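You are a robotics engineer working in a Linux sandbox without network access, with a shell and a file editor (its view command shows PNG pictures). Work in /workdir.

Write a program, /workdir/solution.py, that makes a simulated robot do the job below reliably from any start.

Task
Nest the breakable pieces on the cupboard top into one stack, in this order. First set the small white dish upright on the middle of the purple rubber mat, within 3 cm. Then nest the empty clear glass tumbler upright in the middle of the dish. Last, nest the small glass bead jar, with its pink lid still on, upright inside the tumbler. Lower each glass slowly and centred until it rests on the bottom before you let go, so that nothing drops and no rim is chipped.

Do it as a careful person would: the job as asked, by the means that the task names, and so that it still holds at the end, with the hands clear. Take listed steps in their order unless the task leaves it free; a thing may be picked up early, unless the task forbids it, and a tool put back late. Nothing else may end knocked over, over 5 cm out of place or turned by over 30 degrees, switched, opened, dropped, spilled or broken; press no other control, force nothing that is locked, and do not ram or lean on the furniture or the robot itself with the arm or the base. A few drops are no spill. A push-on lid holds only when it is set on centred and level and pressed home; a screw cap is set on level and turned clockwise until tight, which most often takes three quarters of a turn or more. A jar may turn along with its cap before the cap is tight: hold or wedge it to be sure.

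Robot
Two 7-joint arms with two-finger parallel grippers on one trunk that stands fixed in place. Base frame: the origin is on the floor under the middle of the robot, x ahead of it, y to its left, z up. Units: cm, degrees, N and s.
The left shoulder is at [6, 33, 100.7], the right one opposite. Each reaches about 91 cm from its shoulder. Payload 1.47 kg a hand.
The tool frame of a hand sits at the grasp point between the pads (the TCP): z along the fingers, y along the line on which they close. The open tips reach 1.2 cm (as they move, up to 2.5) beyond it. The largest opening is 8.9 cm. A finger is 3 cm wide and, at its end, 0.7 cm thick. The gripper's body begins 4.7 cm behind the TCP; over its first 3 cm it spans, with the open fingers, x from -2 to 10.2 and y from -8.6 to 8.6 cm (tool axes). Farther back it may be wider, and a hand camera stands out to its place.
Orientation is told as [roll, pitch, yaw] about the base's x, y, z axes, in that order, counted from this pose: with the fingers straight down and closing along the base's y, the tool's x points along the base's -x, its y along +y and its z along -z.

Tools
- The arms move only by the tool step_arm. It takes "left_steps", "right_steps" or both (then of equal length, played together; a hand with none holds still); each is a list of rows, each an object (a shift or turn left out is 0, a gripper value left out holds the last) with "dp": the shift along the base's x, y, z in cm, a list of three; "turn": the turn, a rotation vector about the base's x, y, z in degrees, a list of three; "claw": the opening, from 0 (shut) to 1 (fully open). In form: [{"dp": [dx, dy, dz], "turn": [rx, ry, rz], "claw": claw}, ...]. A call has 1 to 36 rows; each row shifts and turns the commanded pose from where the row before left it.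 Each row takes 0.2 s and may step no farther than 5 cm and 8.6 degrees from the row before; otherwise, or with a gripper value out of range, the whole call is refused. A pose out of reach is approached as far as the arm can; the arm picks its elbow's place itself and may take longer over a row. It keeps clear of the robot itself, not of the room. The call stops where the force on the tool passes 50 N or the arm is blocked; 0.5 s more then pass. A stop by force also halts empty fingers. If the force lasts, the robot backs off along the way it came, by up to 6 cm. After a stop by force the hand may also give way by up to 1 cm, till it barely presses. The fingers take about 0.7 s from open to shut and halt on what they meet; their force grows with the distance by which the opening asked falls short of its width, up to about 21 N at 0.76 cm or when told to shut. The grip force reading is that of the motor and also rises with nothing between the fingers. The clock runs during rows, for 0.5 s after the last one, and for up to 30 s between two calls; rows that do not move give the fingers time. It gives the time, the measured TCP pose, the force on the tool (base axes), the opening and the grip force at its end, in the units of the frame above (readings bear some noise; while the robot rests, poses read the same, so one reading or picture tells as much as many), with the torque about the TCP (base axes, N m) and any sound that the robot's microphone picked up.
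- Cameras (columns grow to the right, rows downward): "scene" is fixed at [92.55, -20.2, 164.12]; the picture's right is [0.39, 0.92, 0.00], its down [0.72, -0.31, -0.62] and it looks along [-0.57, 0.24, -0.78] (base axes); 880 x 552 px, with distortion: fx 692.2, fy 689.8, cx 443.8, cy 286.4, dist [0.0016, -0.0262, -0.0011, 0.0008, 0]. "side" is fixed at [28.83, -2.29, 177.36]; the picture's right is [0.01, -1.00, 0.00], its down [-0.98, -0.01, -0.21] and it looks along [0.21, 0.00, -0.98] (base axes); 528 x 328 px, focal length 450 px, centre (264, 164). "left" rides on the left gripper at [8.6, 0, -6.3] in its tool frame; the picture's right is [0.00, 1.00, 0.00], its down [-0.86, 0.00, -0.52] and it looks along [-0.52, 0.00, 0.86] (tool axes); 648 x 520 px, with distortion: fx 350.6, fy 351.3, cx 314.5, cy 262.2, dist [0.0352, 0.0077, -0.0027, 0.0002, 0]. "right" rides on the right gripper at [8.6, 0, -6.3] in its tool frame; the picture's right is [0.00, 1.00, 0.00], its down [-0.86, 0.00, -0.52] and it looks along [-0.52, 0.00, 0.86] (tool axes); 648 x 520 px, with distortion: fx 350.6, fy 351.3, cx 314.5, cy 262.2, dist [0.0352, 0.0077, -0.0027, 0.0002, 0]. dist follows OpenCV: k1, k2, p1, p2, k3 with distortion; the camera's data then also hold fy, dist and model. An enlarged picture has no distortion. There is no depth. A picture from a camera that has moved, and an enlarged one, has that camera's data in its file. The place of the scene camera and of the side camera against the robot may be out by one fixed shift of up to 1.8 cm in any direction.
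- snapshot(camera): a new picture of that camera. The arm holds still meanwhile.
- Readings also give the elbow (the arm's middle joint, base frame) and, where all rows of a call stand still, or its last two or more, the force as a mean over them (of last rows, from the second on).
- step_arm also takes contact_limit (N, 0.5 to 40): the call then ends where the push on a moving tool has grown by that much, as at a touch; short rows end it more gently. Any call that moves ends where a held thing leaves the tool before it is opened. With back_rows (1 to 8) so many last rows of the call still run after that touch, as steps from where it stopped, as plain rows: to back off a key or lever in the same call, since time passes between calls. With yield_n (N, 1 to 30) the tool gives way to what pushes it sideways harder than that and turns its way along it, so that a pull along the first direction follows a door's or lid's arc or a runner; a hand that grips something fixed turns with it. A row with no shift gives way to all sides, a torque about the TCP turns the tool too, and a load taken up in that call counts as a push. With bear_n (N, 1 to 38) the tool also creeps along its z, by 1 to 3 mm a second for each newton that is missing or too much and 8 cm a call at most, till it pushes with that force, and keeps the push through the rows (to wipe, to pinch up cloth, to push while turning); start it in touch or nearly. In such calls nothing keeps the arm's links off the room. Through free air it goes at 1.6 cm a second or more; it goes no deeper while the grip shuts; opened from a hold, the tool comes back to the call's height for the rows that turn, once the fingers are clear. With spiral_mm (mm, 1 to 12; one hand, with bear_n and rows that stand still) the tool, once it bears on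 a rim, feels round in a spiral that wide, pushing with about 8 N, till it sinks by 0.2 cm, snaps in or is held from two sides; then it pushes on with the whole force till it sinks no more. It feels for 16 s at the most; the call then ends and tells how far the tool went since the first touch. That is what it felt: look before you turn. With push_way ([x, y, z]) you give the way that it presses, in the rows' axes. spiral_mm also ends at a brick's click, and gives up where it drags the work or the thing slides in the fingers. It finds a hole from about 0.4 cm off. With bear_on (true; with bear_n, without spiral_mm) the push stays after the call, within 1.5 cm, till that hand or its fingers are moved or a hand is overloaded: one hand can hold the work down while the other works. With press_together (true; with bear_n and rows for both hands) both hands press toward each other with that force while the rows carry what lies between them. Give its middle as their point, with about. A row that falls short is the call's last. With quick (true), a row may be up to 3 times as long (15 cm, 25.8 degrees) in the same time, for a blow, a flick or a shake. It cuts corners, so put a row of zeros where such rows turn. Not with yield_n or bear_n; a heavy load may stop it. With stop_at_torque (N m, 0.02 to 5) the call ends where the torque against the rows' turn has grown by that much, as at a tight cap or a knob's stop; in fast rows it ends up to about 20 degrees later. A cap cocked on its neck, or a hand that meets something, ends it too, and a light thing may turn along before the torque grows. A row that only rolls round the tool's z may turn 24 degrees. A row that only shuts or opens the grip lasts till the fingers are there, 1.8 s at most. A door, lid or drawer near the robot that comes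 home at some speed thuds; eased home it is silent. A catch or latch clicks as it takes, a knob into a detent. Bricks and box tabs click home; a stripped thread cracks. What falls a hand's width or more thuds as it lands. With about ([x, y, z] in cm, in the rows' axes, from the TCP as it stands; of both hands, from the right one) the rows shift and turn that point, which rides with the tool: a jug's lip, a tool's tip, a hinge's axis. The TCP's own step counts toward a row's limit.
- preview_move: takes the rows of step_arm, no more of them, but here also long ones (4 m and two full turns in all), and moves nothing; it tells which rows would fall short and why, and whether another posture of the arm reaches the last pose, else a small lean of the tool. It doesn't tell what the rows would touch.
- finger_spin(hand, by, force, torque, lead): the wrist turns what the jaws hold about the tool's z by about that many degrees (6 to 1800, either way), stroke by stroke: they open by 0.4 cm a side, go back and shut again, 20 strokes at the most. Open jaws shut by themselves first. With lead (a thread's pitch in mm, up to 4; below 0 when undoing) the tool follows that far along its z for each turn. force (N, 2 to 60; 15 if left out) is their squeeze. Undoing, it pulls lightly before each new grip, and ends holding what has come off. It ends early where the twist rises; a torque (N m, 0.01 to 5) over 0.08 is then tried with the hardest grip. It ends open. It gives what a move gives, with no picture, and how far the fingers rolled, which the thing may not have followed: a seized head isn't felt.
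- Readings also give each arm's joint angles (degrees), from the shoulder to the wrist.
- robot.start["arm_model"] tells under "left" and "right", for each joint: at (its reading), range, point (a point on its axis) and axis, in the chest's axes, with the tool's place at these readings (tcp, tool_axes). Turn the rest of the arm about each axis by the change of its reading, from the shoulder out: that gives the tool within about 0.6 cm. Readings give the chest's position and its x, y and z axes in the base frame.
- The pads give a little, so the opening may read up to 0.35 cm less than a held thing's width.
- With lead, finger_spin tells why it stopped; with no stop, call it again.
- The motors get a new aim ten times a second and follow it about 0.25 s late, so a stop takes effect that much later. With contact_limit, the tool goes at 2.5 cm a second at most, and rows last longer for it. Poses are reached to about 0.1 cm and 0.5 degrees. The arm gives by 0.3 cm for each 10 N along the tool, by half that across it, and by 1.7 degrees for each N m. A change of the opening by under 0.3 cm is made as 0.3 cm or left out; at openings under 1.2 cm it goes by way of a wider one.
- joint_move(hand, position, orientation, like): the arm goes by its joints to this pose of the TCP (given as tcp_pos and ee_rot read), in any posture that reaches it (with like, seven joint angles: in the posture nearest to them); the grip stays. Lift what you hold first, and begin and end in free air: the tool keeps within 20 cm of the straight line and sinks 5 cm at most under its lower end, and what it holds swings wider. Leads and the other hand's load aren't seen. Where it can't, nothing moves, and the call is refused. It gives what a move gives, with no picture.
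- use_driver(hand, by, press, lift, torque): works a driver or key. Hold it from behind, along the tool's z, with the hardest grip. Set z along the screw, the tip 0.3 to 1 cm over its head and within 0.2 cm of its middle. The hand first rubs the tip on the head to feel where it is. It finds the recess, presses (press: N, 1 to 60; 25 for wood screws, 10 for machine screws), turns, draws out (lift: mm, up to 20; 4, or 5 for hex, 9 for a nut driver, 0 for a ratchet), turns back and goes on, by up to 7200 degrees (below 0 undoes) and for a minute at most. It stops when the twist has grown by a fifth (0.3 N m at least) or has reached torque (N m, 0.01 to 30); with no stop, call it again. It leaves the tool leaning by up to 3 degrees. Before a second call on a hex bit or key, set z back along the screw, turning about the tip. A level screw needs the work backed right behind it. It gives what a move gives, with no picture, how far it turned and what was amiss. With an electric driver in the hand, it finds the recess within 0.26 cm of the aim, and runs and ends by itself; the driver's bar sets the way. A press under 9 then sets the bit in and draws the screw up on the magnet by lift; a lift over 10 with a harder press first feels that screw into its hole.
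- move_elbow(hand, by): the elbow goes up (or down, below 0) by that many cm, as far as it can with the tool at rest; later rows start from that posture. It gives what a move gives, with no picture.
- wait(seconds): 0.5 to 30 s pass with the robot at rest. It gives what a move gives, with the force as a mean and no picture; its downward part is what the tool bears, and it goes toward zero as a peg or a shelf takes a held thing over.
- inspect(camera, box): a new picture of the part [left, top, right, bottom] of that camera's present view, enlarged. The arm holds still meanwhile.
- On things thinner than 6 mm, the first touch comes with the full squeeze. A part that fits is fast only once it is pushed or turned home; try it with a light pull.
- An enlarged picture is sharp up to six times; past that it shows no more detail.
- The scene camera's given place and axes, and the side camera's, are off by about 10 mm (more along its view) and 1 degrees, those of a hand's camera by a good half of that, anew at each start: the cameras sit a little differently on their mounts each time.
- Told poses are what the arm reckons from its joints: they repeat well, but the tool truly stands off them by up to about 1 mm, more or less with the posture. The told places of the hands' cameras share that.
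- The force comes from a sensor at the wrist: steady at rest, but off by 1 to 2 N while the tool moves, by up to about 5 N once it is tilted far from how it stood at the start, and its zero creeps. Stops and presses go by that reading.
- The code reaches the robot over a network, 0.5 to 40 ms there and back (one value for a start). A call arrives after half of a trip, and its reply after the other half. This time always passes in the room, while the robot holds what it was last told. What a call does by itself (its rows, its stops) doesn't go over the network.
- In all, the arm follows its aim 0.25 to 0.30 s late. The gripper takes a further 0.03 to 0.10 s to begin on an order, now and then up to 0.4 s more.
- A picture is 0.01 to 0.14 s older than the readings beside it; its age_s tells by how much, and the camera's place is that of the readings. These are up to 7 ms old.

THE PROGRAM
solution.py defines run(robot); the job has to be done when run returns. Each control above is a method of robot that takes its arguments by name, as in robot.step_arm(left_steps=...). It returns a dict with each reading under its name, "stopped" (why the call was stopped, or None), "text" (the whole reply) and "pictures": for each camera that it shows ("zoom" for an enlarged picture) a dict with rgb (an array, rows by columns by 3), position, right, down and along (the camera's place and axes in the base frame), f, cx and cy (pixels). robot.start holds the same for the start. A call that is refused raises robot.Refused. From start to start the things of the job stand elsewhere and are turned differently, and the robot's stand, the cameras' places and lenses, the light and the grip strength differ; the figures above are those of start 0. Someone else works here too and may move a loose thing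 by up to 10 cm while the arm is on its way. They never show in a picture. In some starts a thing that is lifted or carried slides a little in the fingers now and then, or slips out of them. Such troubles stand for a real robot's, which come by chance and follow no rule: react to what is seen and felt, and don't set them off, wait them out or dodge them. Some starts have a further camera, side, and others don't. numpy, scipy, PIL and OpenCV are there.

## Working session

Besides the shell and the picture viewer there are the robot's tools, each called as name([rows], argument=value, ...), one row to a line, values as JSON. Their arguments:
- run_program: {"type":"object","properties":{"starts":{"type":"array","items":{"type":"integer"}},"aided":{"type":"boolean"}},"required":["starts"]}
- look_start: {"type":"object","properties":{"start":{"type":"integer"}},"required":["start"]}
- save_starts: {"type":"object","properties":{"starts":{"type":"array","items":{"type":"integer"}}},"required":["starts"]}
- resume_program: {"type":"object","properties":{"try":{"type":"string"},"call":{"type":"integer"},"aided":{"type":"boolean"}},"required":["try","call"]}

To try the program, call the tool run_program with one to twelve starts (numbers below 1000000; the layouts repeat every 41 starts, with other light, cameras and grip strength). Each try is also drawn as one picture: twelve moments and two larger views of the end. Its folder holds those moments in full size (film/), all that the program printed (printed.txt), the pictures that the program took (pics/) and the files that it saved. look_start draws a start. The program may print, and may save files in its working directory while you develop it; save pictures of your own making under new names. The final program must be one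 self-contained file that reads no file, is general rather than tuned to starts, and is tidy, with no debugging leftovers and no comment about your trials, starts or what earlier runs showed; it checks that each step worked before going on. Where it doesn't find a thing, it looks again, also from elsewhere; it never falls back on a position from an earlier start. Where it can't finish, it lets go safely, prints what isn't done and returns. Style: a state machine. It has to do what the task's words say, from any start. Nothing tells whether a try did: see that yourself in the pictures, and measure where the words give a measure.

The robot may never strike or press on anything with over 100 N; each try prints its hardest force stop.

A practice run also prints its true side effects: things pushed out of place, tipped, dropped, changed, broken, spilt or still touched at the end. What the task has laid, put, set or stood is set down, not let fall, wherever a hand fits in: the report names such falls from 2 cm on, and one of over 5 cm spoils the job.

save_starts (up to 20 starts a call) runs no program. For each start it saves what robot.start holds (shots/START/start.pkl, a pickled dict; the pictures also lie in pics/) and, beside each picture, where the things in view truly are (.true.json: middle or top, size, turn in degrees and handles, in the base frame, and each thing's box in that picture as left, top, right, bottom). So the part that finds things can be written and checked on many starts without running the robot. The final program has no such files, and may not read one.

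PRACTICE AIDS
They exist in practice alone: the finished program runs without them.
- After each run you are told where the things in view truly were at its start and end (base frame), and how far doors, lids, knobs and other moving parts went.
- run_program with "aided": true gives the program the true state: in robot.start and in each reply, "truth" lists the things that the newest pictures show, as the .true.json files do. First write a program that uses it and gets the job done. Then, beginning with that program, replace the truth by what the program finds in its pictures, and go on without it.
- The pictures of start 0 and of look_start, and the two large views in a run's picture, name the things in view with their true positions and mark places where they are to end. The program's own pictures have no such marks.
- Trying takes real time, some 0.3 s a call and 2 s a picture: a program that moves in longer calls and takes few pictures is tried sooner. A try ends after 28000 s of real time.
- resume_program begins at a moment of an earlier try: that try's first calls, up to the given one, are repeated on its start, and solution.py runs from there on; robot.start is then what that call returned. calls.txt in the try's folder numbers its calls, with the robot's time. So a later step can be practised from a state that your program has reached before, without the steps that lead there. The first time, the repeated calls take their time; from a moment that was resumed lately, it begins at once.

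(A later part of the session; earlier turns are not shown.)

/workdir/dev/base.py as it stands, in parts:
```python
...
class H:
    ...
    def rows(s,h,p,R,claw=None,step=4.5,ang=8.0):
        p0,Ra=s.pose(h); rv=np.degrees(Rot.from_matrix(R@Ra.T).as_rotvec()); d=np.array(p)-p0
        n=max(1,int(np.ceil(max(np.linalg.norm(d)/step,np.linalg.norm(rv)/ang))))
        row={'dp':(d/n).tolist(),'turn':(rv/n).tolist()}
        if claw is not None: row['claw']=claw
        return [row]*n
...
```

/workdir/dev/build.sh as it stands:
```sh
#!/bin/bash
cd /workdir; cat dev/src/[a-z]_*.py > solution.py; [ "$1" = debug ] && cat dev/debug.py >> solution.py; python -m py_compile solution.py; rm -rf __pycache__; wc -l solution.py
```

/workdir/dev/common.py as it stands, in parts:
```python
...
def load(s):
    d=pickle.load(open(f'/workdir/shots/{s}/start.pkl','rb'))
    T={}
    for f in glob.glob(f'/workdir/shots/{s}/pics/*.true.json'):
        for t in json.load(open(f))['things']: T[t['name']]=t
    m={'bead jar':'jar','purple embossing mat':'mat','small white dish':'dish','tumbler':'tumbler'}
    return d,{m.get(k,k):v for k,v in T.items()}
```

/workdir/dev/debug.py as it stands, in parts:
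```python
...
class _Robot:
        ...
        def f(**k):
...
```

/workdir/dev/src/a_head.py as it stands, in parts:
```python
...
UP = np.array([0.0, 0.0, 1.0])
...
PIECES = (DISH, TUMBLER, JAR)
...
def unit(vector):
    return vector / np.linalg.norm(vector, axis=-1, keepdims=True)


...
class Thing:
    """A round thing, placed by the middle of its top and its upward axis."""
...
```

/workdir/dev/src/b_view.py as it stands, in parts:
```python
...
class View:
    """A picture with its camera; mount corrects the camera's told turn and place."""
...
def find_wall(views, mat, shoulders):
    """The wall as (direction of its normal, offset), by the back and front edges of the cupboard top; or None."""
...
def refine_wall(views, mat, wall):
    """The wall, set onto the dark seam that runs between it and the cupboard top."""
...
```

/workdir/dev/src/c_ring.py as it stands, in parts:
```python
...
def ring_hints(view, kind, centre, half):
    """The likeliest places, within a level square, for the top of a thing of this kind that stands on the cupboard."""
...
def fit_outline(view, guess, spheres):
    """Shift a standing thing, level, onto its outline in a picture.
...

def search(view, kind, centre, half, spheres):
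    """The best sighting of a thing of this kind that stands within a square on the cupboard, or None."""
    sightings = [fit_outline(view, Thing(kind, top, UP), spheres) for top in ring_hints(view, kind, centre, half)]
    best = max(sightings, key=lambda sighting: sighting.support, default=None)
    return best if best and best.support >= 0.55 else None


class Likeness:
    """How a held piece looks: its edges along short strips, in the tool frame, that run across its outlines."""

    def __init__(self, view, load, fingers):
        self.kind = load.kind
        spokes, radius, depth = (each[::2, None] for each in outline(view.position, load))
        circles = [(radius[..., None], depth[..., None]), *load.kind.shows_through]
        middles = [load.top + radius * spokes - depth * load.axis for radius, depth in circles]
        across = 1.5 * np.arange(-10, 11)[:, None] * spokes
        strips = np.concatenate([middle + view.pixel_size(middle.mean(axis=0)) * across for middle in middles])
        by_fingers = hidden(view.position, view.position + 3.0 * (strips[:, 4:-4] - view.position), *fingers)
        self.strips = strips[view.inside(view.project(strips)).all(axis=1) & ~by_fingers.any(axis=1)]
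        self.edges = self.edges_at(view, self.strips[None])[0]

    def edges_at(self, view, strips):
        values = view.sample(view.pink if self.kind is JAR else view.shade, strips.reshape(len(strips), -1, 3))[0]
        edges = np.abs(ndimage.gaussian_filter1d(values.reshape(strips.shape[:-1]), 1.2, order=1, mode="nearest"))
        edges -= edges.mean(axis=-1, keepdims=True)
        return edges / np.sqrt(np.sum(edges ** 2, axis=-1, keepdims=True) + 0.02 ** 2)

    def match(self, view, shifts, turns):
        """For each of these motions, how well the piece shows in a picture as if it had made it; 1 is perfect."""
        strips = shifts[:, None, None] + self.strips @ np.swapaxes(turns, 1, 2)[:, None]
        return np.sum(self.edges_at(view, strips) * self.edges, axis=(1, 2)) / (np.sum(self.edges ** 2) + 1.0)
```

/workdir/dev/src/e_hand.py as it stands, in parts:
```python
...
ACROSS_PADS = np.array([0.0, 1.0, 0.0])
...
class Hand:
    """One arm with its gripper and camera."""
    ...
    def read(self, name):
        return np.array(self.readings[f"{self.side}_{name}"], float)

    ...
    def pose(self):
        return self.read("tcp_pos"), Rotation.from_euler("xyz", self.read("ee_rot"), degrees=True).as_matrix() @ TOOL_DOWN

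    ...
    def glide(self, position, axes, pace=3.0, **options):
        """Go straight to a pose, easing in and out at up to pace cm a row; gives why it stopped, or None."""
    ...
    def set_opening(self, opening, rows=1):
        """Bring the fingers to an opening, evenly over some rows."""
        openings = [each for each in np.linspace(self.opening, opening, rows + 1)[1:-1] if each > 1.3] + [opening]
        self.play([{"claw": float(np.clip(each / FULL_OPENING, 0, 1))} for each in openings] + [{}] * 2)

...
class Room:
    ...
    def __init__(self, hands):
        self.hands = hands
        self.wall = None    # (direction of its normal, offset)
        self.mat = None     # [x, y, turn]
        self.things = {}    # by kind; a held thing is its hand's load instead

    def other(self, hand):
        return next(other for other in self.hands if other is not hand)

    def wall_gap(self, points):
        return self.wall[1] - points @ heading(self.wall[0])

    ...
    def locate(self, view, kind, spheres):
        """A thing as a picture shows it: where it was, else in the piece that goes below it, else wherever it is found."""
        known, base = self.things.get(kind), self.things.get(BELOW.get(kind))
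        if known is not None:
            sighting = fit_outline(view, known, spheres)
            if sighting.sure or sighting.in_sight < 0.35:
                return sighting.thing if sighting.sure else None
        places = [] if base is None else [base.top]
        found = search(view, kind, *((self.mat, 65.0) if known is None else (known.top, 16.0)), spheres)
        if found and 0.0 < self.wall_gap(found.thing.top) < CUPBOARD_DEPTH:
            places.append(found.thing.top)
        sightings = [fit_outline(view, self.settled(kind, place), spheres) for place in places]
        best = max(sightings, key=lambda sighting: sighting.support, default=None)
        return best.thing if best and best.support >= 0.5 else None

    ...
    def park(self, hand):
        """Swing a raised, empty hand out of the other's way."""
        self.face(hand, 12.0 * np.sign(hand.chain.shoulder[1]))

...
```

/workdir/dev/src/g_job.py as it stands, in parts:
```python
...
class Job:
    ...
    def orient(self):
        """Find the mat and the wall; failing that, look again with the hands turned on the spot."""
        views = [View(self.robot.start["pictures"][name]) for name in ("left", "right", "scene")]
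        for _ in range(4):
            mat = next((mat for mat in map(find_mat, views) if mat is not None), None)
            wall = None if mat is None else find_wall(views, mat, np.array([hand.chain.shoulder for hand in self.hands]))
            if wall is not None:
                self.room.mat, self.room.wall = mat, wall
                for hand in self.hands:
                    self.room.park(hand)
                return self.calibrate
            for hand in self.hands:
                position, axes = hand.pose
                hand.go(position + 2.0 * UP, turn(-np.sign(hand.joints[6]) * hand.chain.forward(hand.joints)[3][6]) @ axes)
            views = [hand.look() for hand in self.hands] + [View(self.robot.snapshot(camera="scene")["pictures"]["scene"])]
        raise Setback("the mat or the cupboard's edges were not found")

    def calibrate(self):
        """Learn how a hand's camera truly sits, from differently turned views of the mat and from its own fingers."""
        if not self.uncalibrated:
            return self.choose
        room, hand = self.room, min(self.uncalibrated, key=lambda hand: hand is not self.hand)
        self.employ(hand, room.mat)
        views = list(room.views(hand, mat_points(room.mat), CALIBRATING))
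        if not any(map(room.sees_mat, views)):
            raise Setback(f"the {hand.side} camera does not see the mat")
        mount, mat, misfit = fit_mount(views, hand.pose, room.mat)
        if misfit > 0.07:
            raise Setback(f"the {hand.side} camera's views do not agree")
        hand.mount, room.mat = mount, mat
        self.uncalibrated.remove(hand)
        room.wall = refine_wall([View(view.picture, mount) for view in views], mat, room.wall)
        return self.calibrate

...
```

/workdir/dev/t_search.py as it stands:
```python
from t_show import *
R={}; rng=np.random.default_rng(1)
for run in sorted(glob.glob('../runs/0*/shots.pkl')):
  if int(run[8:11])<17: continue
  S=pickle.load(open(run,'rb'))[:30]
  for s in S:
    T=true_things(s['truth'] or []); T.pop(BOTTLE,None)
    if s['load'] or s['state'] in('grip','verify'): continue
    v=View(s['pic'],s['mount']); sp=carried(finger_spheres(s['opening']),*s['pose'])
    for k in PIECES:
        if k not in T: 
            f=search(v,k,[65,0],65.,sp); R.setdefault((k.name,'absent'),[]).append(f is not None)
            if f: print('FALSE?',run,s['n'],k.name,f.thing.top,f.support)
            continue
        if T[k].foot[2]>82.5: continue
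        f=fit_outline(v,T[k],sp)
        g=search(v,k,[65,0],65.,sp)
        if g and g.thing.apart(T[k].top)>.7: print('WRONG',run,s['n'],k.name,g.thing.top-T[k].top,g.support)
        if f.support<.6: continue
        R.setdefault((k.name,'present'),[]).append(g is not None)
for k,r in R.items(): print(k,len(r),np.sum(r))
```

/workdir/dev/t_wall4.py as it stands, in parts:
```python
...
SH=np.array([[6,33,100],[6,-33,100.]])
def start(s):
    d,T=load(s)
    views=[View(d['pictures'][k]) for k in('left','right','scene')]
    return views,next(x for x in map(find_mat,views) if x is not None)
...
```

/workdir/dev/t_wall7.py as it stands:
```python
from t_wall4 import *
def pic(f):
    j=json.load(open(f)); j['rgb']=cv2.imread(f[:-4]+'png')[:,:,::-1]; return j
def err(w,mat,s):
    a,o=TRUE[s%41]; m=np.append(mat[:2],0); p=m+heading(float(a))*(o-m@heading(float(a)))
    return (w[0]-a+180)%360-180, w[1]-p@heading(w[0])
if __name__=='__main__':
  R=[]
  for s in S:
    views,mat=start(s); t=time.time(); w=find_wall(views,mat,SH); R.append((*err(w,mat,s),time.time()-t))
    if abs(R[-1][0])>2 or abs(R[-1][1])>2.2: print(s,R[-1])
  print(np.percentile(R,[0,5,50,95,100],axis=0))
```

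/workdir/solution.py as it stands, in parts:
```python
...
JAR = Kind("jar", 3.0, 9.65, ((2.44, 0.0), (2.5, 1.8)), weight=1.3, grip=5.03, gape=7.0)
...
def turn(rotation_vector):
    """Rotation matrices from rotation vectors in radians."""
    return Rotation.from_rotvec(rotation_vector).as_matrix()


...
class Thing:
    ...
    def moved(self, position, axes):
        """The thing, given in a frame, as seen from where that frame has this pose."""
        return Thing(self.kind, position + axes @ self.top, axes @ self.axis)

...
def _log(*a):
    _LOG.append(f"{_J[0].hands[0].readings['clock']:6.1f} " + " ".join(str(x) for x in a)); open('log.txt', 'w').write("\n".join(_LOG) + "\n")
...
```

```bash
cd /workdir/dev; python - <<'E'
p='src/c_ring.py'; s=open(p).read()
a=s.index('def search('); b=s.index('class Likeness')
s=s[:a]+'''def search(view, kind, centre, half, spheres, others):
    """The best sighting of a thing of this kind that stands within a square on the cupboard, or None.

    The rim of one of the other things can look just as wide from close by; places in line with them are passed over.
    """
    tops = [top for top in ring_hints(view, kind, centre, half)
            if all(np.linalg.norm(np.cross(other.top - view.position, unit(top - view.position))) > 2.0 for other in others)]
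    sightings = [fit_outline(view, Thing(kind, top, UP), spheres) for top in tops]
    best = max(sightings, key=lambda sighting: sighting.support, default=None)
    return best if best and best.support >= 0.55 else None


'''+s[b:]
open(p,'w').write(s)
p='src/e_hand.py'; s=open(p).read()
s=s.replace('''        found = search(view, kind, *((self.mat, 65.0) if known is None else (known.top, 16.0)), spheres)
''','''        taller = [other for other in self.things.values() if other.kind.height > kind.height + 3.0]
        found = search(view, kind, *((self.mat, 65.0) if known is None else (known.top, 16.0)), spheres, taller)
''')
open(p,'w').write(s)
p='t_search.py'; s=open(p).read()
s=s.replace("    for k in PIECES:\n","    for k in PIECES:\n        O=[o for o in T.values() if o.kind.height>k.height+3]\n").replace("65.,sp)","65.,sp,O)").replace("        R.setdefault((k.name,'present')","        if g is None: print('MISS',run,s['n'],s['state'],k.name,f.support)\n        R.setdefault((k.name,'present')")
open(p,'w').write(s)
E
timeout 580 python t_search.py
```

```text
WRONG ../runs/017_start62/shots.pkl 41 dish [0.08 1.07 0.  ] 0.71875
MISS ../runs/024_start1077/shots.pkl 47 approach jar 0.9166666666666666
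MISS ../runs/024_start94/shots.pkl 54 approach jar 0.6041666666666666
('dish', 'present') 200 200
('tumbler', 'present') 166 166
('jar', 'present') 179 177
```

```bash
cd /workdir/dev; cat > t_wall8.py <<'E'
from t_wall7 import *
C={(c[0],c[1]):c for c in pickle.load(open('/tmp/cals.pkl','rb'))}; R=[]
for run in sorted({c[0] for c in C}):
    s=int(run.split('start')[1]); V=[View(pic(f'{run}/pics/000_{n}.json')) for n in('left','right','scene')]; mat=C[run,'left'][3]; row=[]
    w0=find_wall(V,mat,SH); w=w0; K=[]
    for side in('left','right'):
        vs=[View(pic(f),C[run,side][2]) for f in sorted(glob.glob(f'{run}/pics/*_{side}.json'))[1:4]]; K+=vs
        w=refine_wall(vs,mat,w)
        if side=='left': w1=find_wall(V+K,mat,SH)
    w2=find_wall(K,mat,SH); w3=refine_wall(K,mat,w0)
    R.append(np.concatenate([err(x,mat,s) if x else (99,99) for x in (w0,w,w1,w2,w3)]))
    if np.abs(R[-1]).max()>2.5: print(run,R[-1])
print(np.percentile(R,[0,5,50,95,100],axis=0))
E
timeout 580 python t_wall8.py
```

```text
../runs/025_start1060 [ 0.    2.62 -0.25 -0.08  0.    1.12  0.    0.62  0.   -0.23]
[[-1.   -1.93 -1.   -0.88 -1.   -1.47 -1.   -1.31  0.   -0.63]
 [-1.   -1.75 -0.5  -0.36  0.   -1.41  0.   -0.93  0.   -0.36]
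 [ 0.   -0.01  0.   -0.14  0.    0.08  0.    0.59  0.   -0.11]
 [ 0.9   1.35  0.75  0.03  0.    1.07  0.    0.85  0.25  0.05]
 [ 1.    2.62  1.5   0.2   0.    1.26  1.    0.89  1.5   0.14]]
```

```bash
cd /workdir/dev; python - <<'E'
p='src/e_hand.py'; s=open(p).read()
s=s.replace('''        self.things = {}    # by kind; a held thing is its hand's load instead
''','''        self.things = {}    # by kind; a held thing is its hand's load instead
        self.overviews = []
''')
s=s.replace('''    def wall_gap(self, points):''','''    def place_wall(self, views):
        """Find the wall anew from all overviews so far, and most exactly from these newest ones."""
        self.overviews += views
        wall = find_wall(self.overviews, self.mat, np.array([hand.chain.shoulder for hand in self.hands])) or self.wall
        self.wall = wall and refine_wall(views, self.mat, wall)

    def wall_gap(self, points):''')
open(p,'w').write(s)
p='src/g_job.py'; s=open(p).read()
s=s.replace('''        views = [View(self.robot.start["pictures"][name]) for name in ("left", "right", "scene")]
        for _ in range(4):
            mat = next((mat for mat in map(find_mat, views) if mat is not None), None)
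            wall = None if mat is None else find_wall(views, mat, np.array([hand.chain.shoulder for hand in self.hands]))
            if wall is not None:
                self.room.mat, self.room.wall = mat, wall
                for hand in self.hands:
                    self.room.park(hand)
                return self.calibrate
''','''        room, views = self.room, [View(self.robot.start["pictures"][name]) for name in ("left", "right", "scene")]
        for _ in range(4):
            room.mat = next((mat for mat in map(find_mat, views) if mat is not None), room.mat)
            if room.mat is not None:
                room.place_wall(views)
            if room.wall is not None:
                for hand in self.hands:
                    room.park(hand)
                return self.calibrate
''')
s=s.replace('''        room.wall = refine_wall([View(view.picture, mount) for view in views], mat, room.wall)
''','''        room.place_wall([View(view.picture, mount) for view in views])
''')
open(p,'w').write(s)
E
cat > t_wall9.py <<'E'
from t_wall7 import *
R=[]
for s in S:
    views,mat=start(s); w=refine_wall(views,mat,find_wall(views,mat,SH)); R.append(err(w,mat,s))
print(np.percentile(R,[0,5,50,95,100],axis=0))
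E
timeout 500 python t_wall9.py; cd ..; dev/build.sh debug
```

```text
[[-1.25 -4.02]
 [-1.   -1.98]
 [ 0.   -0.18]
 [ 1.    1.47]
 [ 1.5   3.59]]
1569 solution.py
```

run_program(starts=[1063,1061,1025,1026,1027,1028,1029,1030,1032,1034,1035,1054], aided=true)

```text
start 1063: the program ran to its end; ended at 238 s after 148 calls; force stops 0; side effects: none; picture: runs/026_start1063/film.png
truly, at the start (base frame, cm): small white dish middle [79.2, -20.2, 83.8], turned -87.0 degrees; purple embossing mat middle [56.9, 8.5, 82.1], turned 134.0 degrees; tumbler middle [69.9, 2.9, 86.6], turned 140.0 degrees; bead jar middle [83.9, 4.7, 86.6], turned 129.0 degrees
truly, at the end (base frame, cm): small white dish middle [56.8, 8.5, 83.9], turned -87.0 degrees; purple embossing mat middle [56.9, 8.5, 82.1], turned 134.0 degrees; tumbler middle [56.8, 8.5, 87.9], turned 141.0 degrees; bead jar middle [56.9, 8.4, 89.1], turned 129.0 degrees; bead jar lid middle [56.9, 8.3, 93.4], turned 129.0 degrees
truly, parts that move: left paper cupboard door turns from 0 (shut) to 108 (open) degrees: 0 at the start, 0 to 0 on the way, 0 at the end
Done: dish, tumbler and jar are nested on the mat.

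start 1061: the program ran to its end; ended at 242 s after 153 calls; force stops 0; side effects: none; picture: runs/026_start1061/film.png
truly, at the start (base frame, cm): small white dish middle [62.4, -6.8, 83.8], turned -132.0 degrees; purple embossing mat middle [48.4, -1.6, 82.1], turned 134.0 degrees; tumbler middle [62.6, 20.3, 86.6], turned -179.0 degrees; bead jar middle [85.4, -5.7, 86.6], turned 41.0 degrees
truly, at the end (base frame, cm): small white dish middle [48.4, -1.7, 83.9], turned -73.0 degrees; purple embossing mat middle [48.4, -1.6, 82.1], turned 134.0 degrees; tumbler middle [48.4, -1.7, 87.9], turned -179.0 degrees; bead jar middle [48.3, -1.7, 89.1], turned 41.0 degrees; bead jar lid middle [48.3, -1.7, 93.4], turned 41.0 degrees
truly, parts that move: left paper cupboard door turns from 0 (shut) to 108 (open) degrees: 0 at the start, 0 to 0 on the way, 0 at the end
Done: dish, tumbler and jar are nested on the mat.

start 1025: the program ran to its end; ended at 223 s after 142 calls; force stops 0; side effects: none; picture: runs/026_start1025/film.png
truly, at the start (base frame, cm): small white dish middle [53.9, -21.5, 83.8], turned 75.0 degrees; purple embossing mat middle [48.1, -5.6, 82.1], turned -45.0 degrees; tumbler middle [58.4, 16.7, 86.6], turned 86.0 degrees; bead jar middle [73.7, 7.8, 86.6], turned -83.0 degrees
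truly, at the end (base frame, cm): small white dish middle [48.1, -5.5, 83.9], turned 75.0 degrees; purple embossing mat middle [48.1, -5.7, 82.1], turned -45.0 degrees; tumbler middle [48.1, -5.5, 87.9], turned 86.0 degrees; bead jar middle [48.1, -5.5, 89.2], turned -83.0 degrees; bead jar lid middle [48.1, -5.5, 93.4], turned -83.0 degrees
truly, parts that move: left paper cupboard door turns from 0 (shut) to 108 (open) degrees: 0 at the start, 0 to 0 on the way, 0 at the end
Done: dish, tumbler and jar are nested on the mat.

start 1026: the program ran to its end; ended at 238 s after 147 calls; force stops 0; side effects: none; picture: runs/026_start1026/film.png
truly, at the start (base frame, cm): small white dish middle [76.2, -6.8, 83.8], turned -30.0 degrees; purple embossing mat middle [47.9, 8.1, 82.1], turned -50.0 degrees; tumbler middle [67.8, 23.5, 86.6], turned -135.0 degrees; bead jar middle [86.1, 11.3, 86.6], turned -169.0 degrees
truly, at the end (base frame, cm): small white dish middle [48.0, 8.0, 83.9], turned -29.0 degrees; purple embossing mat middle [47.9, 8.1, 82.1], turned -50.0 degrees; tumbler middle [48.0, 8.0, 87.9], turned -135.0 degrees; bead jar middle [47.8, 8.0, 89.1], turned -169.0 degrees; bead jar lid middle [47.8, 7.9, 93.4], turned -169.0 degrees
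Done: dish, tumbler and jar are nested on the mat.

start 1027: the program ran to its end; ended at 240 s after 146 calls; force stops 0; side effects: none; picture: runs/026_start1027/film.png
truly, at the start (base frame, cm): small white dish middle [69.1, -16.7, 83.8], turned -25.0 degrees; purple embossing mat middle [56.6, 3.1, 82.1], turned -111.0 degrees; tumbler middle [73.0, 24.6, 86.6], turned 33.0 degrees; bead jar middle [91.4, 13.2, 86.6], turned -33.0 degrees
truly, at the end (base frame, cm): small white dish middle [56.5, 3.2, 83.9], turned -26.0 degrees; purple embossing mat middle [56.6, 3.1, 82.1], turned -111.0 degrees; tumbler middle [56.5, 3.2, 87.9], turned 33.0 degrees; bead jar middle [56.6, 3.2, 89.1], turned -3.0 degrees
truly, parts that move: left paper cupboard door turns from 0 (shut) to 108 (open) degrees: 0 at the start, 0 to 0 on the way, 0 at the end
Done: dish, tumbler and jar are nested on the mat.

start 1028: the program ran to its end; ended at 235 s after 146 calls; force stops 0; side effects: none; picture: runs/026_start1028/film.png
truly, at the start (base frame, cm): small white dish middle [72.8, -4.2, 83.8], turned -56.0 degrees; purple embossing mat middle [49.8, 9.9, 82.1], turned -63.0 degrees; tumbler middle [75.4, 13.4, 86.6], turned -93.0 degrees; bead jar middle [79.4, -20.1, 86.6], turned 63.0 degrees
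truly, at the end (base frame, cm): small white dish middle [49.7, 9.8, 83.9], turned -56.0 degrees; purple embossing mat middle [49.8, 9.9, 82.1], turned -63.0 degrees; tumbler middle [49.7, 9.9, 87.9], turned -94.0 degrees; bead jar middle [49.7, 9.8, 89.1], turned 63.0 degrees; bead jar lid middle [49.7, 9.7, 93.4], turned 63.0 degrees
Done: dish, tumbler and jar are nested on the mat.

start 1029: the program ran to its end; ended at 244 s after 150 calls; force stops 0; side effects: none; picture: runs/026_start1029/film.png
truly, at the start (base frame, cm): small white dish middle [79.1, -20.1, 83.8], turned -23.0 degrees; purple embossing mat middle [52.5, 2.5, 82.1], turned 41.0 degrees; tumbler middle [81.5, 23.8, 86.6], turned -19.0 degrees; bead jar middle [67.1, -8.1, 86.6], turned 0.0 degrees
truly, at the end (base frame, cm): small white dish middle [52.5, 2.3, 83.9], turned -23.0 degrees; purple embossing mat middle [52.5, 2.5, 82.1], turned 41.0 degrees; tumbler middle [52.5, 2.3, 87.9], turned -19.0 degrees; bead jar middle [52.5, 2.3, 89.2], turned -1.0 degrees; bead jar lid middle [52.5, 2.3, 93.4], turned -1.0 degrees
truly, parts that move: right paper cupboard door turns from 0 (shut) to 108 (open) degrees: 0 at the start, 0 to 0 on the way, 0 at the end; left paper cupboard door turns from 0 (shut) to 108 (open) degrees: 0 at the start, 0 to 0 on the way, 0 at the end
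Done: dish, tumbler and jar are nested on the mat.

start 1030: the program ran to its end; ended at 238 s after 147 calls; force stops 0; side effects: none; picture: runs/026_start1030/film.png
truly, at the start (base frame, cm): small white dish middle [69.4, -15.8, 83.8], turned 45.0 degrees; purple embossing mat middle [52.0, 1.6, 82.1], turned -30.0 degrees; tumbler middle [68.7, 13.2, 86.6], turned -99.0 degrees; bead jar middle [71.6, 0.4, 86.6], turned 8.0 degrees; bead jar lid middle [71.6, 0.4, 90.9], turned 8.0 degrees
truly, at the end (base frame, cm): small white dish middle [52.0, 1.5, 83.9], turned 13.0 degrees; purple embossing mat middle [52.0, 1.6, 82.1], turned -31.0 degrees; tumbler middle [52.0, 1.5, 87.9], turned -99.0 degrees; bead jar middle [51.9, 1.5, 89.1], turned 8.0 degrees
truly, parts that move: left paper cupboard door turns from 0 (shut) to 108 (open) degrees: 0 at the start, 0 to 0 on the way, 0 at the end
Done: dish, tumbler and jar are nested on the mat.

start 1032: the program ran to its end; ended at 249 s after 151 calls; force stops 0; side effects: none; picture: runs/026_start1032/film.png
truly, at the start (base frame, cm): small white dish middle [74.7, -25.6, 83.8], turned -136.0 degrees; purple embossing mat middle [51.8, -0.1, 82.1], turned 46.0 degrees; tumbler middle [77.8, 13.3, 86.6], turned -25.0 degrees; bead jar middle [84.6, -2.0, 86.6], turned -80.0 degrees
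truly, at the end (base frame, cm): small white dish middle [51.8, 0.0, 83.9], turned -136.0 degrees; purple embossing mat middle [51.8, -0.1, 82.1], turned 46.0 degrees; tumbler middle [51.8, 0.0, 87.9], turned 35.0 degrees; bead jar middle [51.7, 0.0, 89.2], turned -81.0 degrees; bead jar lid middle [51.7, 0.1, 93.4], turned -81.0 degrees
Done: dish, tumbler and jar are nested on the mat.

start 1034: the program ran to its end; ended at 258 s after 156 calls; force stops 0; side effects: none; picture: runs/026_start1034/film.png
truly, at the start (base frame, cm): small white dish middle [74.1, -28.8, 83.8], turned 71.0 degrees; purple embossing mat middle [55.3, 10.8, 82.1], turned 106.0 degrees; tumbler middle [86.8, 2.0, 86.6], turned 45.0 degrees; bead jar middle [81.5, 13.2, 86.6], turned -93.0 degrees
truly, at the end (base frame, cm): small white dish middle [55.2, 10.6, 83.9], turned 72.0 degrees; purple embossing mat middle [55.3, 10.8, 82.1], turned 106.0 degrees; tumbler middle [55.2, 10.6, 87.9], turned 45.0 degrees; bead jar middle [55.2, 10.7, 89.1], turned -93.0 degrees; bead jar lid middle [55.2, 10.7, 93.4], turned -93.0 degrees
truly, parts that move: right paper cupboard door turns from 0 (shut) to 108 (open) degrees: 0 at the start, 0 to 0 on the way, 0 at the end
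The dish does not show where it was; planning anew.
Done: dish, tumbler and jar are nested on the mat.

start 1035: the program ran to its end; ended at 220 s after 136 calls; force stops 0; side effects: none; picture: runs/026_start1035/film.png
truly, at the start (base frame, cm): small white dish middle [64.9, -23.5, 83.8], turned 137.0 degrees; purple embossing mat middle [46.9, -2.3, 82.1], turned 45.0 degrees; tumbler middle [68.0, 14.3, 86.6], turned -122.0 degrees; bead jar middle [58.2, 6.4, 86.6], turned -119.0 degrees; bead jar lid middle [58.2, 6.4, 90.9], turned -119.0 degrees
truly, at the end (base frame, cm): small white dish middle [46.9, -2.2, 83.9], turned 157.0 degrees; purple embossing mat middle [46.9, -2.3, 82.1], turned 45.0 degrees; tumbler middle [46.9, -2.2, 87.9], turned -122.0 degrees; bead jar middle [46.9, -2.3, 89.2], turned -118.0 degrees; bead jar lid middle [46.9, -2.3, 93.4], turned -118.0 degrees
truly, parts that move: left paper cupboard door turns from 0 (shut) to 108 (open) degrees: 0 at the start, 0 to 0 on the way, 0 at the end
Done: dish, tumbler and jar are nested on the mat.

start 1054: the program ran to its end; ended at 236 s after 148 calls; force stops 0; side effects: none; picture: runs/026_start1054/film.png
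truly, at the start (base frame, cm): small white dish middle [27.8, -64.4, 83.8], turned 140.0 degrees; purple embossing mat middle [34.7, -28.8, 82.1], turned 37.0 degrees; tumbler middle [59.5, -44.0, 86.6], turned 163.0 degrees; bead jar middle [65.4, -63.5, 86.6], turned -45.0 degrees
truly, at the end (base frame, cm): small white dish middle [34.8, -28.9, 83.9], turned -159.0 degrees; purple embossing mat middle [34.7, -28.8, 82.1], turned 37.0 degrees; tumbler middle [34.8, -28.9, 87.9], turned 163.0 degrees; bead jar middle [34.8, -28.7, 89.1], turned -105.0 degrees; bead jar lid middle [34.8, -28.7, 93.4], turned -105.0 degrees; lid middle [62.0, -74.0, 103.0], turned 180.0 degrees; crumpled paper ball middle [55.8, -68.0, 83.2], turned 180.0 degrees
truly, parts that move: right paper cupboard door turns from 0 (shut) to 108 (open) degrees: 0 at the start, 0 to 0 on the way, 0 at the end; left paper cupboard door turns from 0 (shut) to 108 (open) degrees: 0 at the start, 0 to 0 on the way, 0 at the end
Done: dish, tumbler and jar are nested on the mat.
```

```bash
cd /workdir/dev; python - <<'E'
p='src/e_hand.py'; s=open(p).read()
s=s.replace('''        """Find the wall anew from all overviews so far, and most exactly from these newest ones."""
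        self.overviews += views
        wall = find_wall(self.overviews, self.mat, np.array([hand.chain.shoulder for hand in self.hands])) or self.wall
        self.wall = wall and refine_wall(views, self.mat, wall)
''','''        """Find the wall anew, from these overviews and all earlier ones."""
        self.overviews += views
        self.wall = find_wall(self.overviews, self.mat, np.array([hand.chain.shoulder for hand in self.hands])) or self.wall
''')
open(p,'w').write(s)
p='src/g_job.py'; s=open(p).read()
s=s.replace('''        room.place_wall([View(view.picture, mount) for view in views])
''','''        views = [View(view.picture, mount) for view in views]
        room.place_wall(views)
        room.wall = refine_wall(views, mat, room.wall)
''')
open(p,'w').write(s)
E
cat > trouble.py <<'E'

# ======================= staged troubles (practice only)
_RNG = np.random.default_rng(); _DONE = set(); _MODES = __MODES__
_take0 = Hand.take
def _take(hand, thing):
    _take0(hand, thing); k = thing.kind
    if k in _DONE: return
    _DONE.add(k); mode = _RNG.choice(_MODES); pos, ax = hand.pose
    if mode in ('slide', 'swing', 'both'):
        d = _RNG.uniform(0.3, 1.0 if k is not JAR else 0.6) if mode != 'swing' else 0.0
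        a = _RNG.choice([-1, 1]) * _RNG.uniform(3, 9) if mode != 'slide' else 0.0
        _log('   ** staged', k.name, mode, '%.2f cm %.1f deg' % (d, a))
        hand.set_opening(min(k.grip + 0.9, 8.89), 3)
        up = -unit(-ax[2] * [1, 0, 1]) @ ax.T
        hand.glide(pos + d * up, ax @ turn(np.radians(a) * ACROSS_PADS), 0.5)
        hand.set_opening(k.grip - 1.0, 5)
        if a:
            hand.glide(hand.pose[0] + 1.5 * UP, hand.pose[1], 0.5); hand.glide(hand.pose[0], ax, 0.5)
            hand.glide(hand.pose[0] - 0.6 * UP, ax, 0.5)
    elif mode == 'slip':
        _J[2].slip = int(_RNG.integers(1, 4)); _log('   ** staged', k.name, 'slip in move', _J[2].slip)
Hand.take = _take
_play0 = Hand.play
def _play(hand, rows, **o):
    r = _J[2]
    if hand.load is not None and r.__dict__.get('slip') and any('dp' in x for x in rows):
        r.slip -= 1
        if not r.slip:
            _play0(hand, rows[:max(1, int(len(rows) * _RNG.uniform(.3, .7)))] + [{}] * 2, **o); k = hand.load.kind
            _log('   ** lets go at foot', hand.load.moved(*hand.pose).foot)
            _play0(hand, [{'claw': min(1.0, (k.grip + 1.2) / 8.89)}] + [{}] * 4)
            _play0(hand, [{'dp': [0, 0, 1.5]}] * 2 + [{'claw': max(0.0, (k.grip - 1) / 8.89)}] + [{}] * 2)
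            return 'staged slip'
    return _play0(hand, rows, **o)
Hand.play = _play
E
cd ..; dev/build.sh debug; sed "s/__MODES__/['slide','swing','both']/" dev/trouble.py >> solution.py; python -m py_compile solution.py; rm -rf __pycache__
```

```text
1570 solution.py
```

run_program(starts=[1031,1033,1036,1038,1039,1040,1041,1042], aided=true)

```text
start 1031: the program ran to its end; ended at 517 s after 311 calls; force stops 0; side effects: none; picture: runs/027_start1031/film.png
truly, at the start (base frame, cm): small white dish middle [75.7, -9.0, 83.8], turned 69.0 degrees; purple embossing mat middle [56.7, 6.0, 82.1], turned 149.0 degrees; tumbler middle [78.1, 18.0, 86.6], turned 103.0 degrees; bead jar middle [93.9, -15.8, 86.6], turned 50.0 degrees
truly, at the end (base frame, cm): small white dish middle [56.6, 6.1, 83.9], turned 73.0 degrees; purple embossing mat middle [56.7, 6.0, 82.1], turned 149.0 degrees; tumbler middle [56.7, 6.1, 87.9], turned 105.0 degrees; bead jar middle [56.4, 6.1, 89.1], turned 31.0 degrees; bead jar lid middle [56.0, 6.1, 93.3], turned 31.0 degrees
truly, parts that move: left paper cupboard door turns from 0 (shut) to 108 (open) degrees: 0 at the start, 0 to 0 on the way, 0 at the end; small spray bottle trigger turns from 0 (shut) to 20 (open) degrees: -0 at the start, -0 to -0 on the way, -0 at the end
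Setback in lower: the dish came to rest 0.5 cm too high
Setback in lower: the dish came to rest 0.5 cm too high
The jar has slid in the fingers.
Setback in lower: the jar came to rest 1.4 cm too high
Setback in lower: the jar came to rest 1.1 cm too high
Done: dish, tumbler and jar are nested on the mat.

start 1033: the program ran to its end; ended at 383 s after 239 calls; force stops 0; side effects: none; picture: runs/027_start1033/film.png
truly, at the start (base frame, cm): small white dish middle [65.3, 13.0, 83.8], turned -139.0 degrees; purple embossing mat middle [38.3, 12.2, 82.1], turned -101.0 degrees; tumbler middle [44.0, 26.9, 86.6], turned -96.0 degrees; bead jar middle [71.8, 46.6, 86.6], turned -69.0 degrees
truly, at the end (base frame, cm): small white dish middle [38.7, 11.8, 83.9], turned 144.0 degrees; purple embossing mat middle [38.3, 12.2, 82.1], turned -101.0 degrees; tumbler middle [38.7, 11.8, 87.9], turned -97.0 degrees; bead jar middle [38.7, 11.6, 89.2], turned -109.0 degrees; bead jar lid middle [38.7, 11.6, 93.4], turned -109.0 degrees; lid middle [84.0, 42.0, 103.0], turned -90.0 degrees; crumpled paper ball middle [78.0, 35.8, 83.2], turned -90.0 degrees
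truly, parts that move: small spray bottle trigger turns from 0 (shut) to 20 (open) degrees: -0 at the start, -0 to -0 on the way, -0 at the end; left paper cupboard door turns from 0 (shut) to 108 (open) degrees: 0 at the start, 0 to 0 on the way, 0 at the end
The dish does not show where it was; planning anew.
Setback in lower: the tumbler came to rest 0.9 cm too high
Setback in lower: the tumbler came to rest 0.9 cm too high
The jar has slid in the fingers.
The hand was not drawn back: no clear way for the left hand
Done: dish, tumbler and jar are nested on the mat.

start 1036: the program ran to its end; ended at 300 s after 179 calls; force stops 0; side effects: none; picture: runs/027_start1036/film.png
truly, at the start (base frame, cm): small white dish middle [74.8, -2.1, 83.8], turned -48.0 degrees; purple embossing mat middle [54.2, 6.8, 82.1], turned 145.0 degrees; tumbler middle [66.6, 26.7, 86.6], turned 143.0 degrees; bead jar middle [87.0, 8.5, 86.6], turned -41.0 degrees
truly, at the end (base frame, cm): small white dish middle [54.0, 7.3, 83.9], turned -49.0 degrees; purple embossing mat middle [54.2, 6.8, 82.1], turned 145.0 degrees; tumbler middle [54.0, 7.3, 87.9], turned 145.0 degrees; bead jar middle [53.7, 7.3, 89.1], turned -42.0 degrees; bead jar lid middle [53.7, 7.3, 93.4], turned -42.0 degrees
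truly, parts that move: left paper cupboard door turns from 0 (shut) to 108 (open) degrees: 0 at the start, 0 to 0 on the way, 0 at the end
The tumbler does not show where it was; planning anew.
The tumbler has slid in the fingers.
The jar has slid in the fingers.
Done: dish, tumbler and jar are nested on the mat.

start 1038: the program ran to its end; ended at 268 s after 159 calls; force stops 0; side effects: none; picture: runs/027_start1038/film.png
truly, at the start (base frame, cm): small white dish middle [84.9, -2.8, 83.8], turned -161.0 degrees; purple embossing mat middle [64.2, 10.3, 82.1], turned 56.0 degrees; tumbler middle [86.3, 17.2, 86.6], turned 161.0 degrees; bead jar middle [80.8, -18.1, 86.6], turned 77.0 degrees
truly, at the end (base frame, cm): small white dish middle [64.2, 10.3, 83.9], turned -163.0 degrees; purple embossing mat middle [64.2, 10.3, 82.1], turned 56.0 degrees; tumbler middle [64.2, 10.3, 87.9], turned 160.0 degrees; bead jar middle [64.4, 10.4, 89.1], turned 87.0 degrees; bead jar lid middle [64.4, 10.5, 93.4], turned 87.0 degrees
The dish has slid in the fingers.
The tumbler has slid in the fingers.
The jar has slid in the fingers.
Done: dish, tumbler and jar are nested on the mat.

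start 1039: the program ran to its end; ended at 276 s after 167 calls; force stops 0; side effects: none; picture: runs/027_start1039/film.png
truly, at the start (base frame, cm): small white dish middle [67.7, -7.7, 83.8], turned 142.0 degrees; purple embossing mat middle [52.0, 5.5, 82.1], turned -37.0 degrees; tumbler middle [69.6, 24.1, 86.6], turned -162.0 degrees; bead jar middle [82.6, -5.8, 86.6], turned -96.0 degrees
truly, at the end (base frame, cm): small white dish middle [51.9, 5.5, 83.9], turned 141.0 degrees; purple embossing mat middle [52.0, 5.5, 82.1], turned -37.0 degrees; tumbler middle [51.9, 5.5, 87.9], turned -165.0 degrees; bead jar middle [51.8, 5.4, 89.1], turned -96.0 degrees; bead jar lid middle [51.8, 5.4, 93.4], turned -96.0 degrees
The dish has slid in the fingers.
The tumbler does not show where it was; planning anew.
The tumbler has slid in the fingers.
The jar has slid in the fingers.
Done: dish, tumbler and jar are nested on the mat.

start 1040: the program ran to its end; ended at 241 s after 148 calls; force stops 0; side effects: none; picture: runs/027_start1040/film.png
truly, at the start (base frame, cm): small white dish middle [61.2, -9.1, 83.8], turned 31.0 degrees; purple embossing mat middle [45.3, 10.5, 82.1], turned 135.0 degrees; tumbler middle [69.9, 13.2, 86.6], turned -73.0 degrees; bead jar middle [78.7, 5.7, 86.6], turned 49.0 degrees
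truly, at the end (base frame, cm): small white dish middle [45.3, 10.6, 83.9], turned 32.0 degrees; purple embossing mat middle [45.3, 10.5, 82.1], turned 135.0 degrees; tumbler middle [45.3, 10.6, 87.9], turned -73.0 degrees; bead jar middle [45.3, 10.7, 89.2], turned 49.0 degrees; bead jar lid middle [45.3, 10.7, 93.4], turned 49.0 degrees
truly, parts that move: left paper cupboard door turns from 0 (shut) to 108 (open) degrees: 0 at the start, 0 to 0 on the way, 0 at the end
The dish has slid in the fingers.
The tumbler has slid in the fingers.
The jar has slid in the fingers.
Done: dish, tumbler and jar are nested on the mat.

start 1041: the program ran to its end; ended at 292 s after 179 calls; force stops 0; side effects: none; picture: runs/027_start1041/film.png
truly, at the start (base frame, cm): small white dish middle [68.4, -18.3, 83.8], turned -140.0 degrees; purple embossing mat middle [58.1, -0.3, 82.1], turned 137.0 degrees; tumbler middle [72.8, 26.4, 86.6], turned -8.0 degrees; bead jar middle [89.8, -17.8, 86.6], turned 130.0 degrees
truly, at the end (base frame, cm): small white dish middle [58.1, -0.5, 83.9], turned -61.0 degrees; purple embossing mat middle [58.1, -0.3, 82.1], turned 137.0 degrees; tumbler middle [58.1, -0.5, 87.9], turned -9.0 degrees; bead jar middle [58.2, -0.4, 89.2], turned 130.0 degrees
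truly, parts that move: left paper cupboard door turns from 0 (shut) to 108 (open) degrees: 0 at the start, 0 to 0 on the way, 0 at the end
The dish has slid in the fingers.
The tumbler has slid in the fingers.
The jar has slid in the fingers.
Done: dish, tumbler and jar are nested on the mat.

start 1042: the program ran to its end; ended at 287 s after 173 calls; force stops 0; side effects: none; picture: runs/027_start1042/film.png
truly, at the start (base frame, cm): small white dish middle [78.7, -15.5, 83.8], turned -113.0 degrees; purple embossing mat middle [55.2, 13.7, 82.1], turned 28.0 degrees; tumbler middle [78.0, 29.4, 86.6], turned -34.0 degrees; bead jar middle [82.2, 7.4, 86.6], turned 8.0 degrees
truly, at the end (base frame, cm): small white dish middle [54.7, 13.6, 83.9], turned -116.0 degrees; purple embossing mat middle [55.2, 13.7, 82.1], turned 28.0 degrees; tumbler middle [54.8, 13.7, 87.9], turned -38.0 degrees; bead jar middle [54.5, 13.6, 89.1], turned 10.0 degrees; bead jar lid middle [54.2, 13.5, 93.4], turned 10.0 degrees
truly, parts that move: right paper cupboard door turns from 0 (shut) to 108 (open) degrees: 0 at the start, 0 to 0 on the way, 0 at the end; left paper cupboard door turns from 0 (shut) to 108 (open) degrees: 0 at the start, 0 to 0 on the way, 0 at the end
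The dish has slid in the fingers.
The jar has slid in the fingers.
Done: dish, tumbler and jar are nested on the mat.
```

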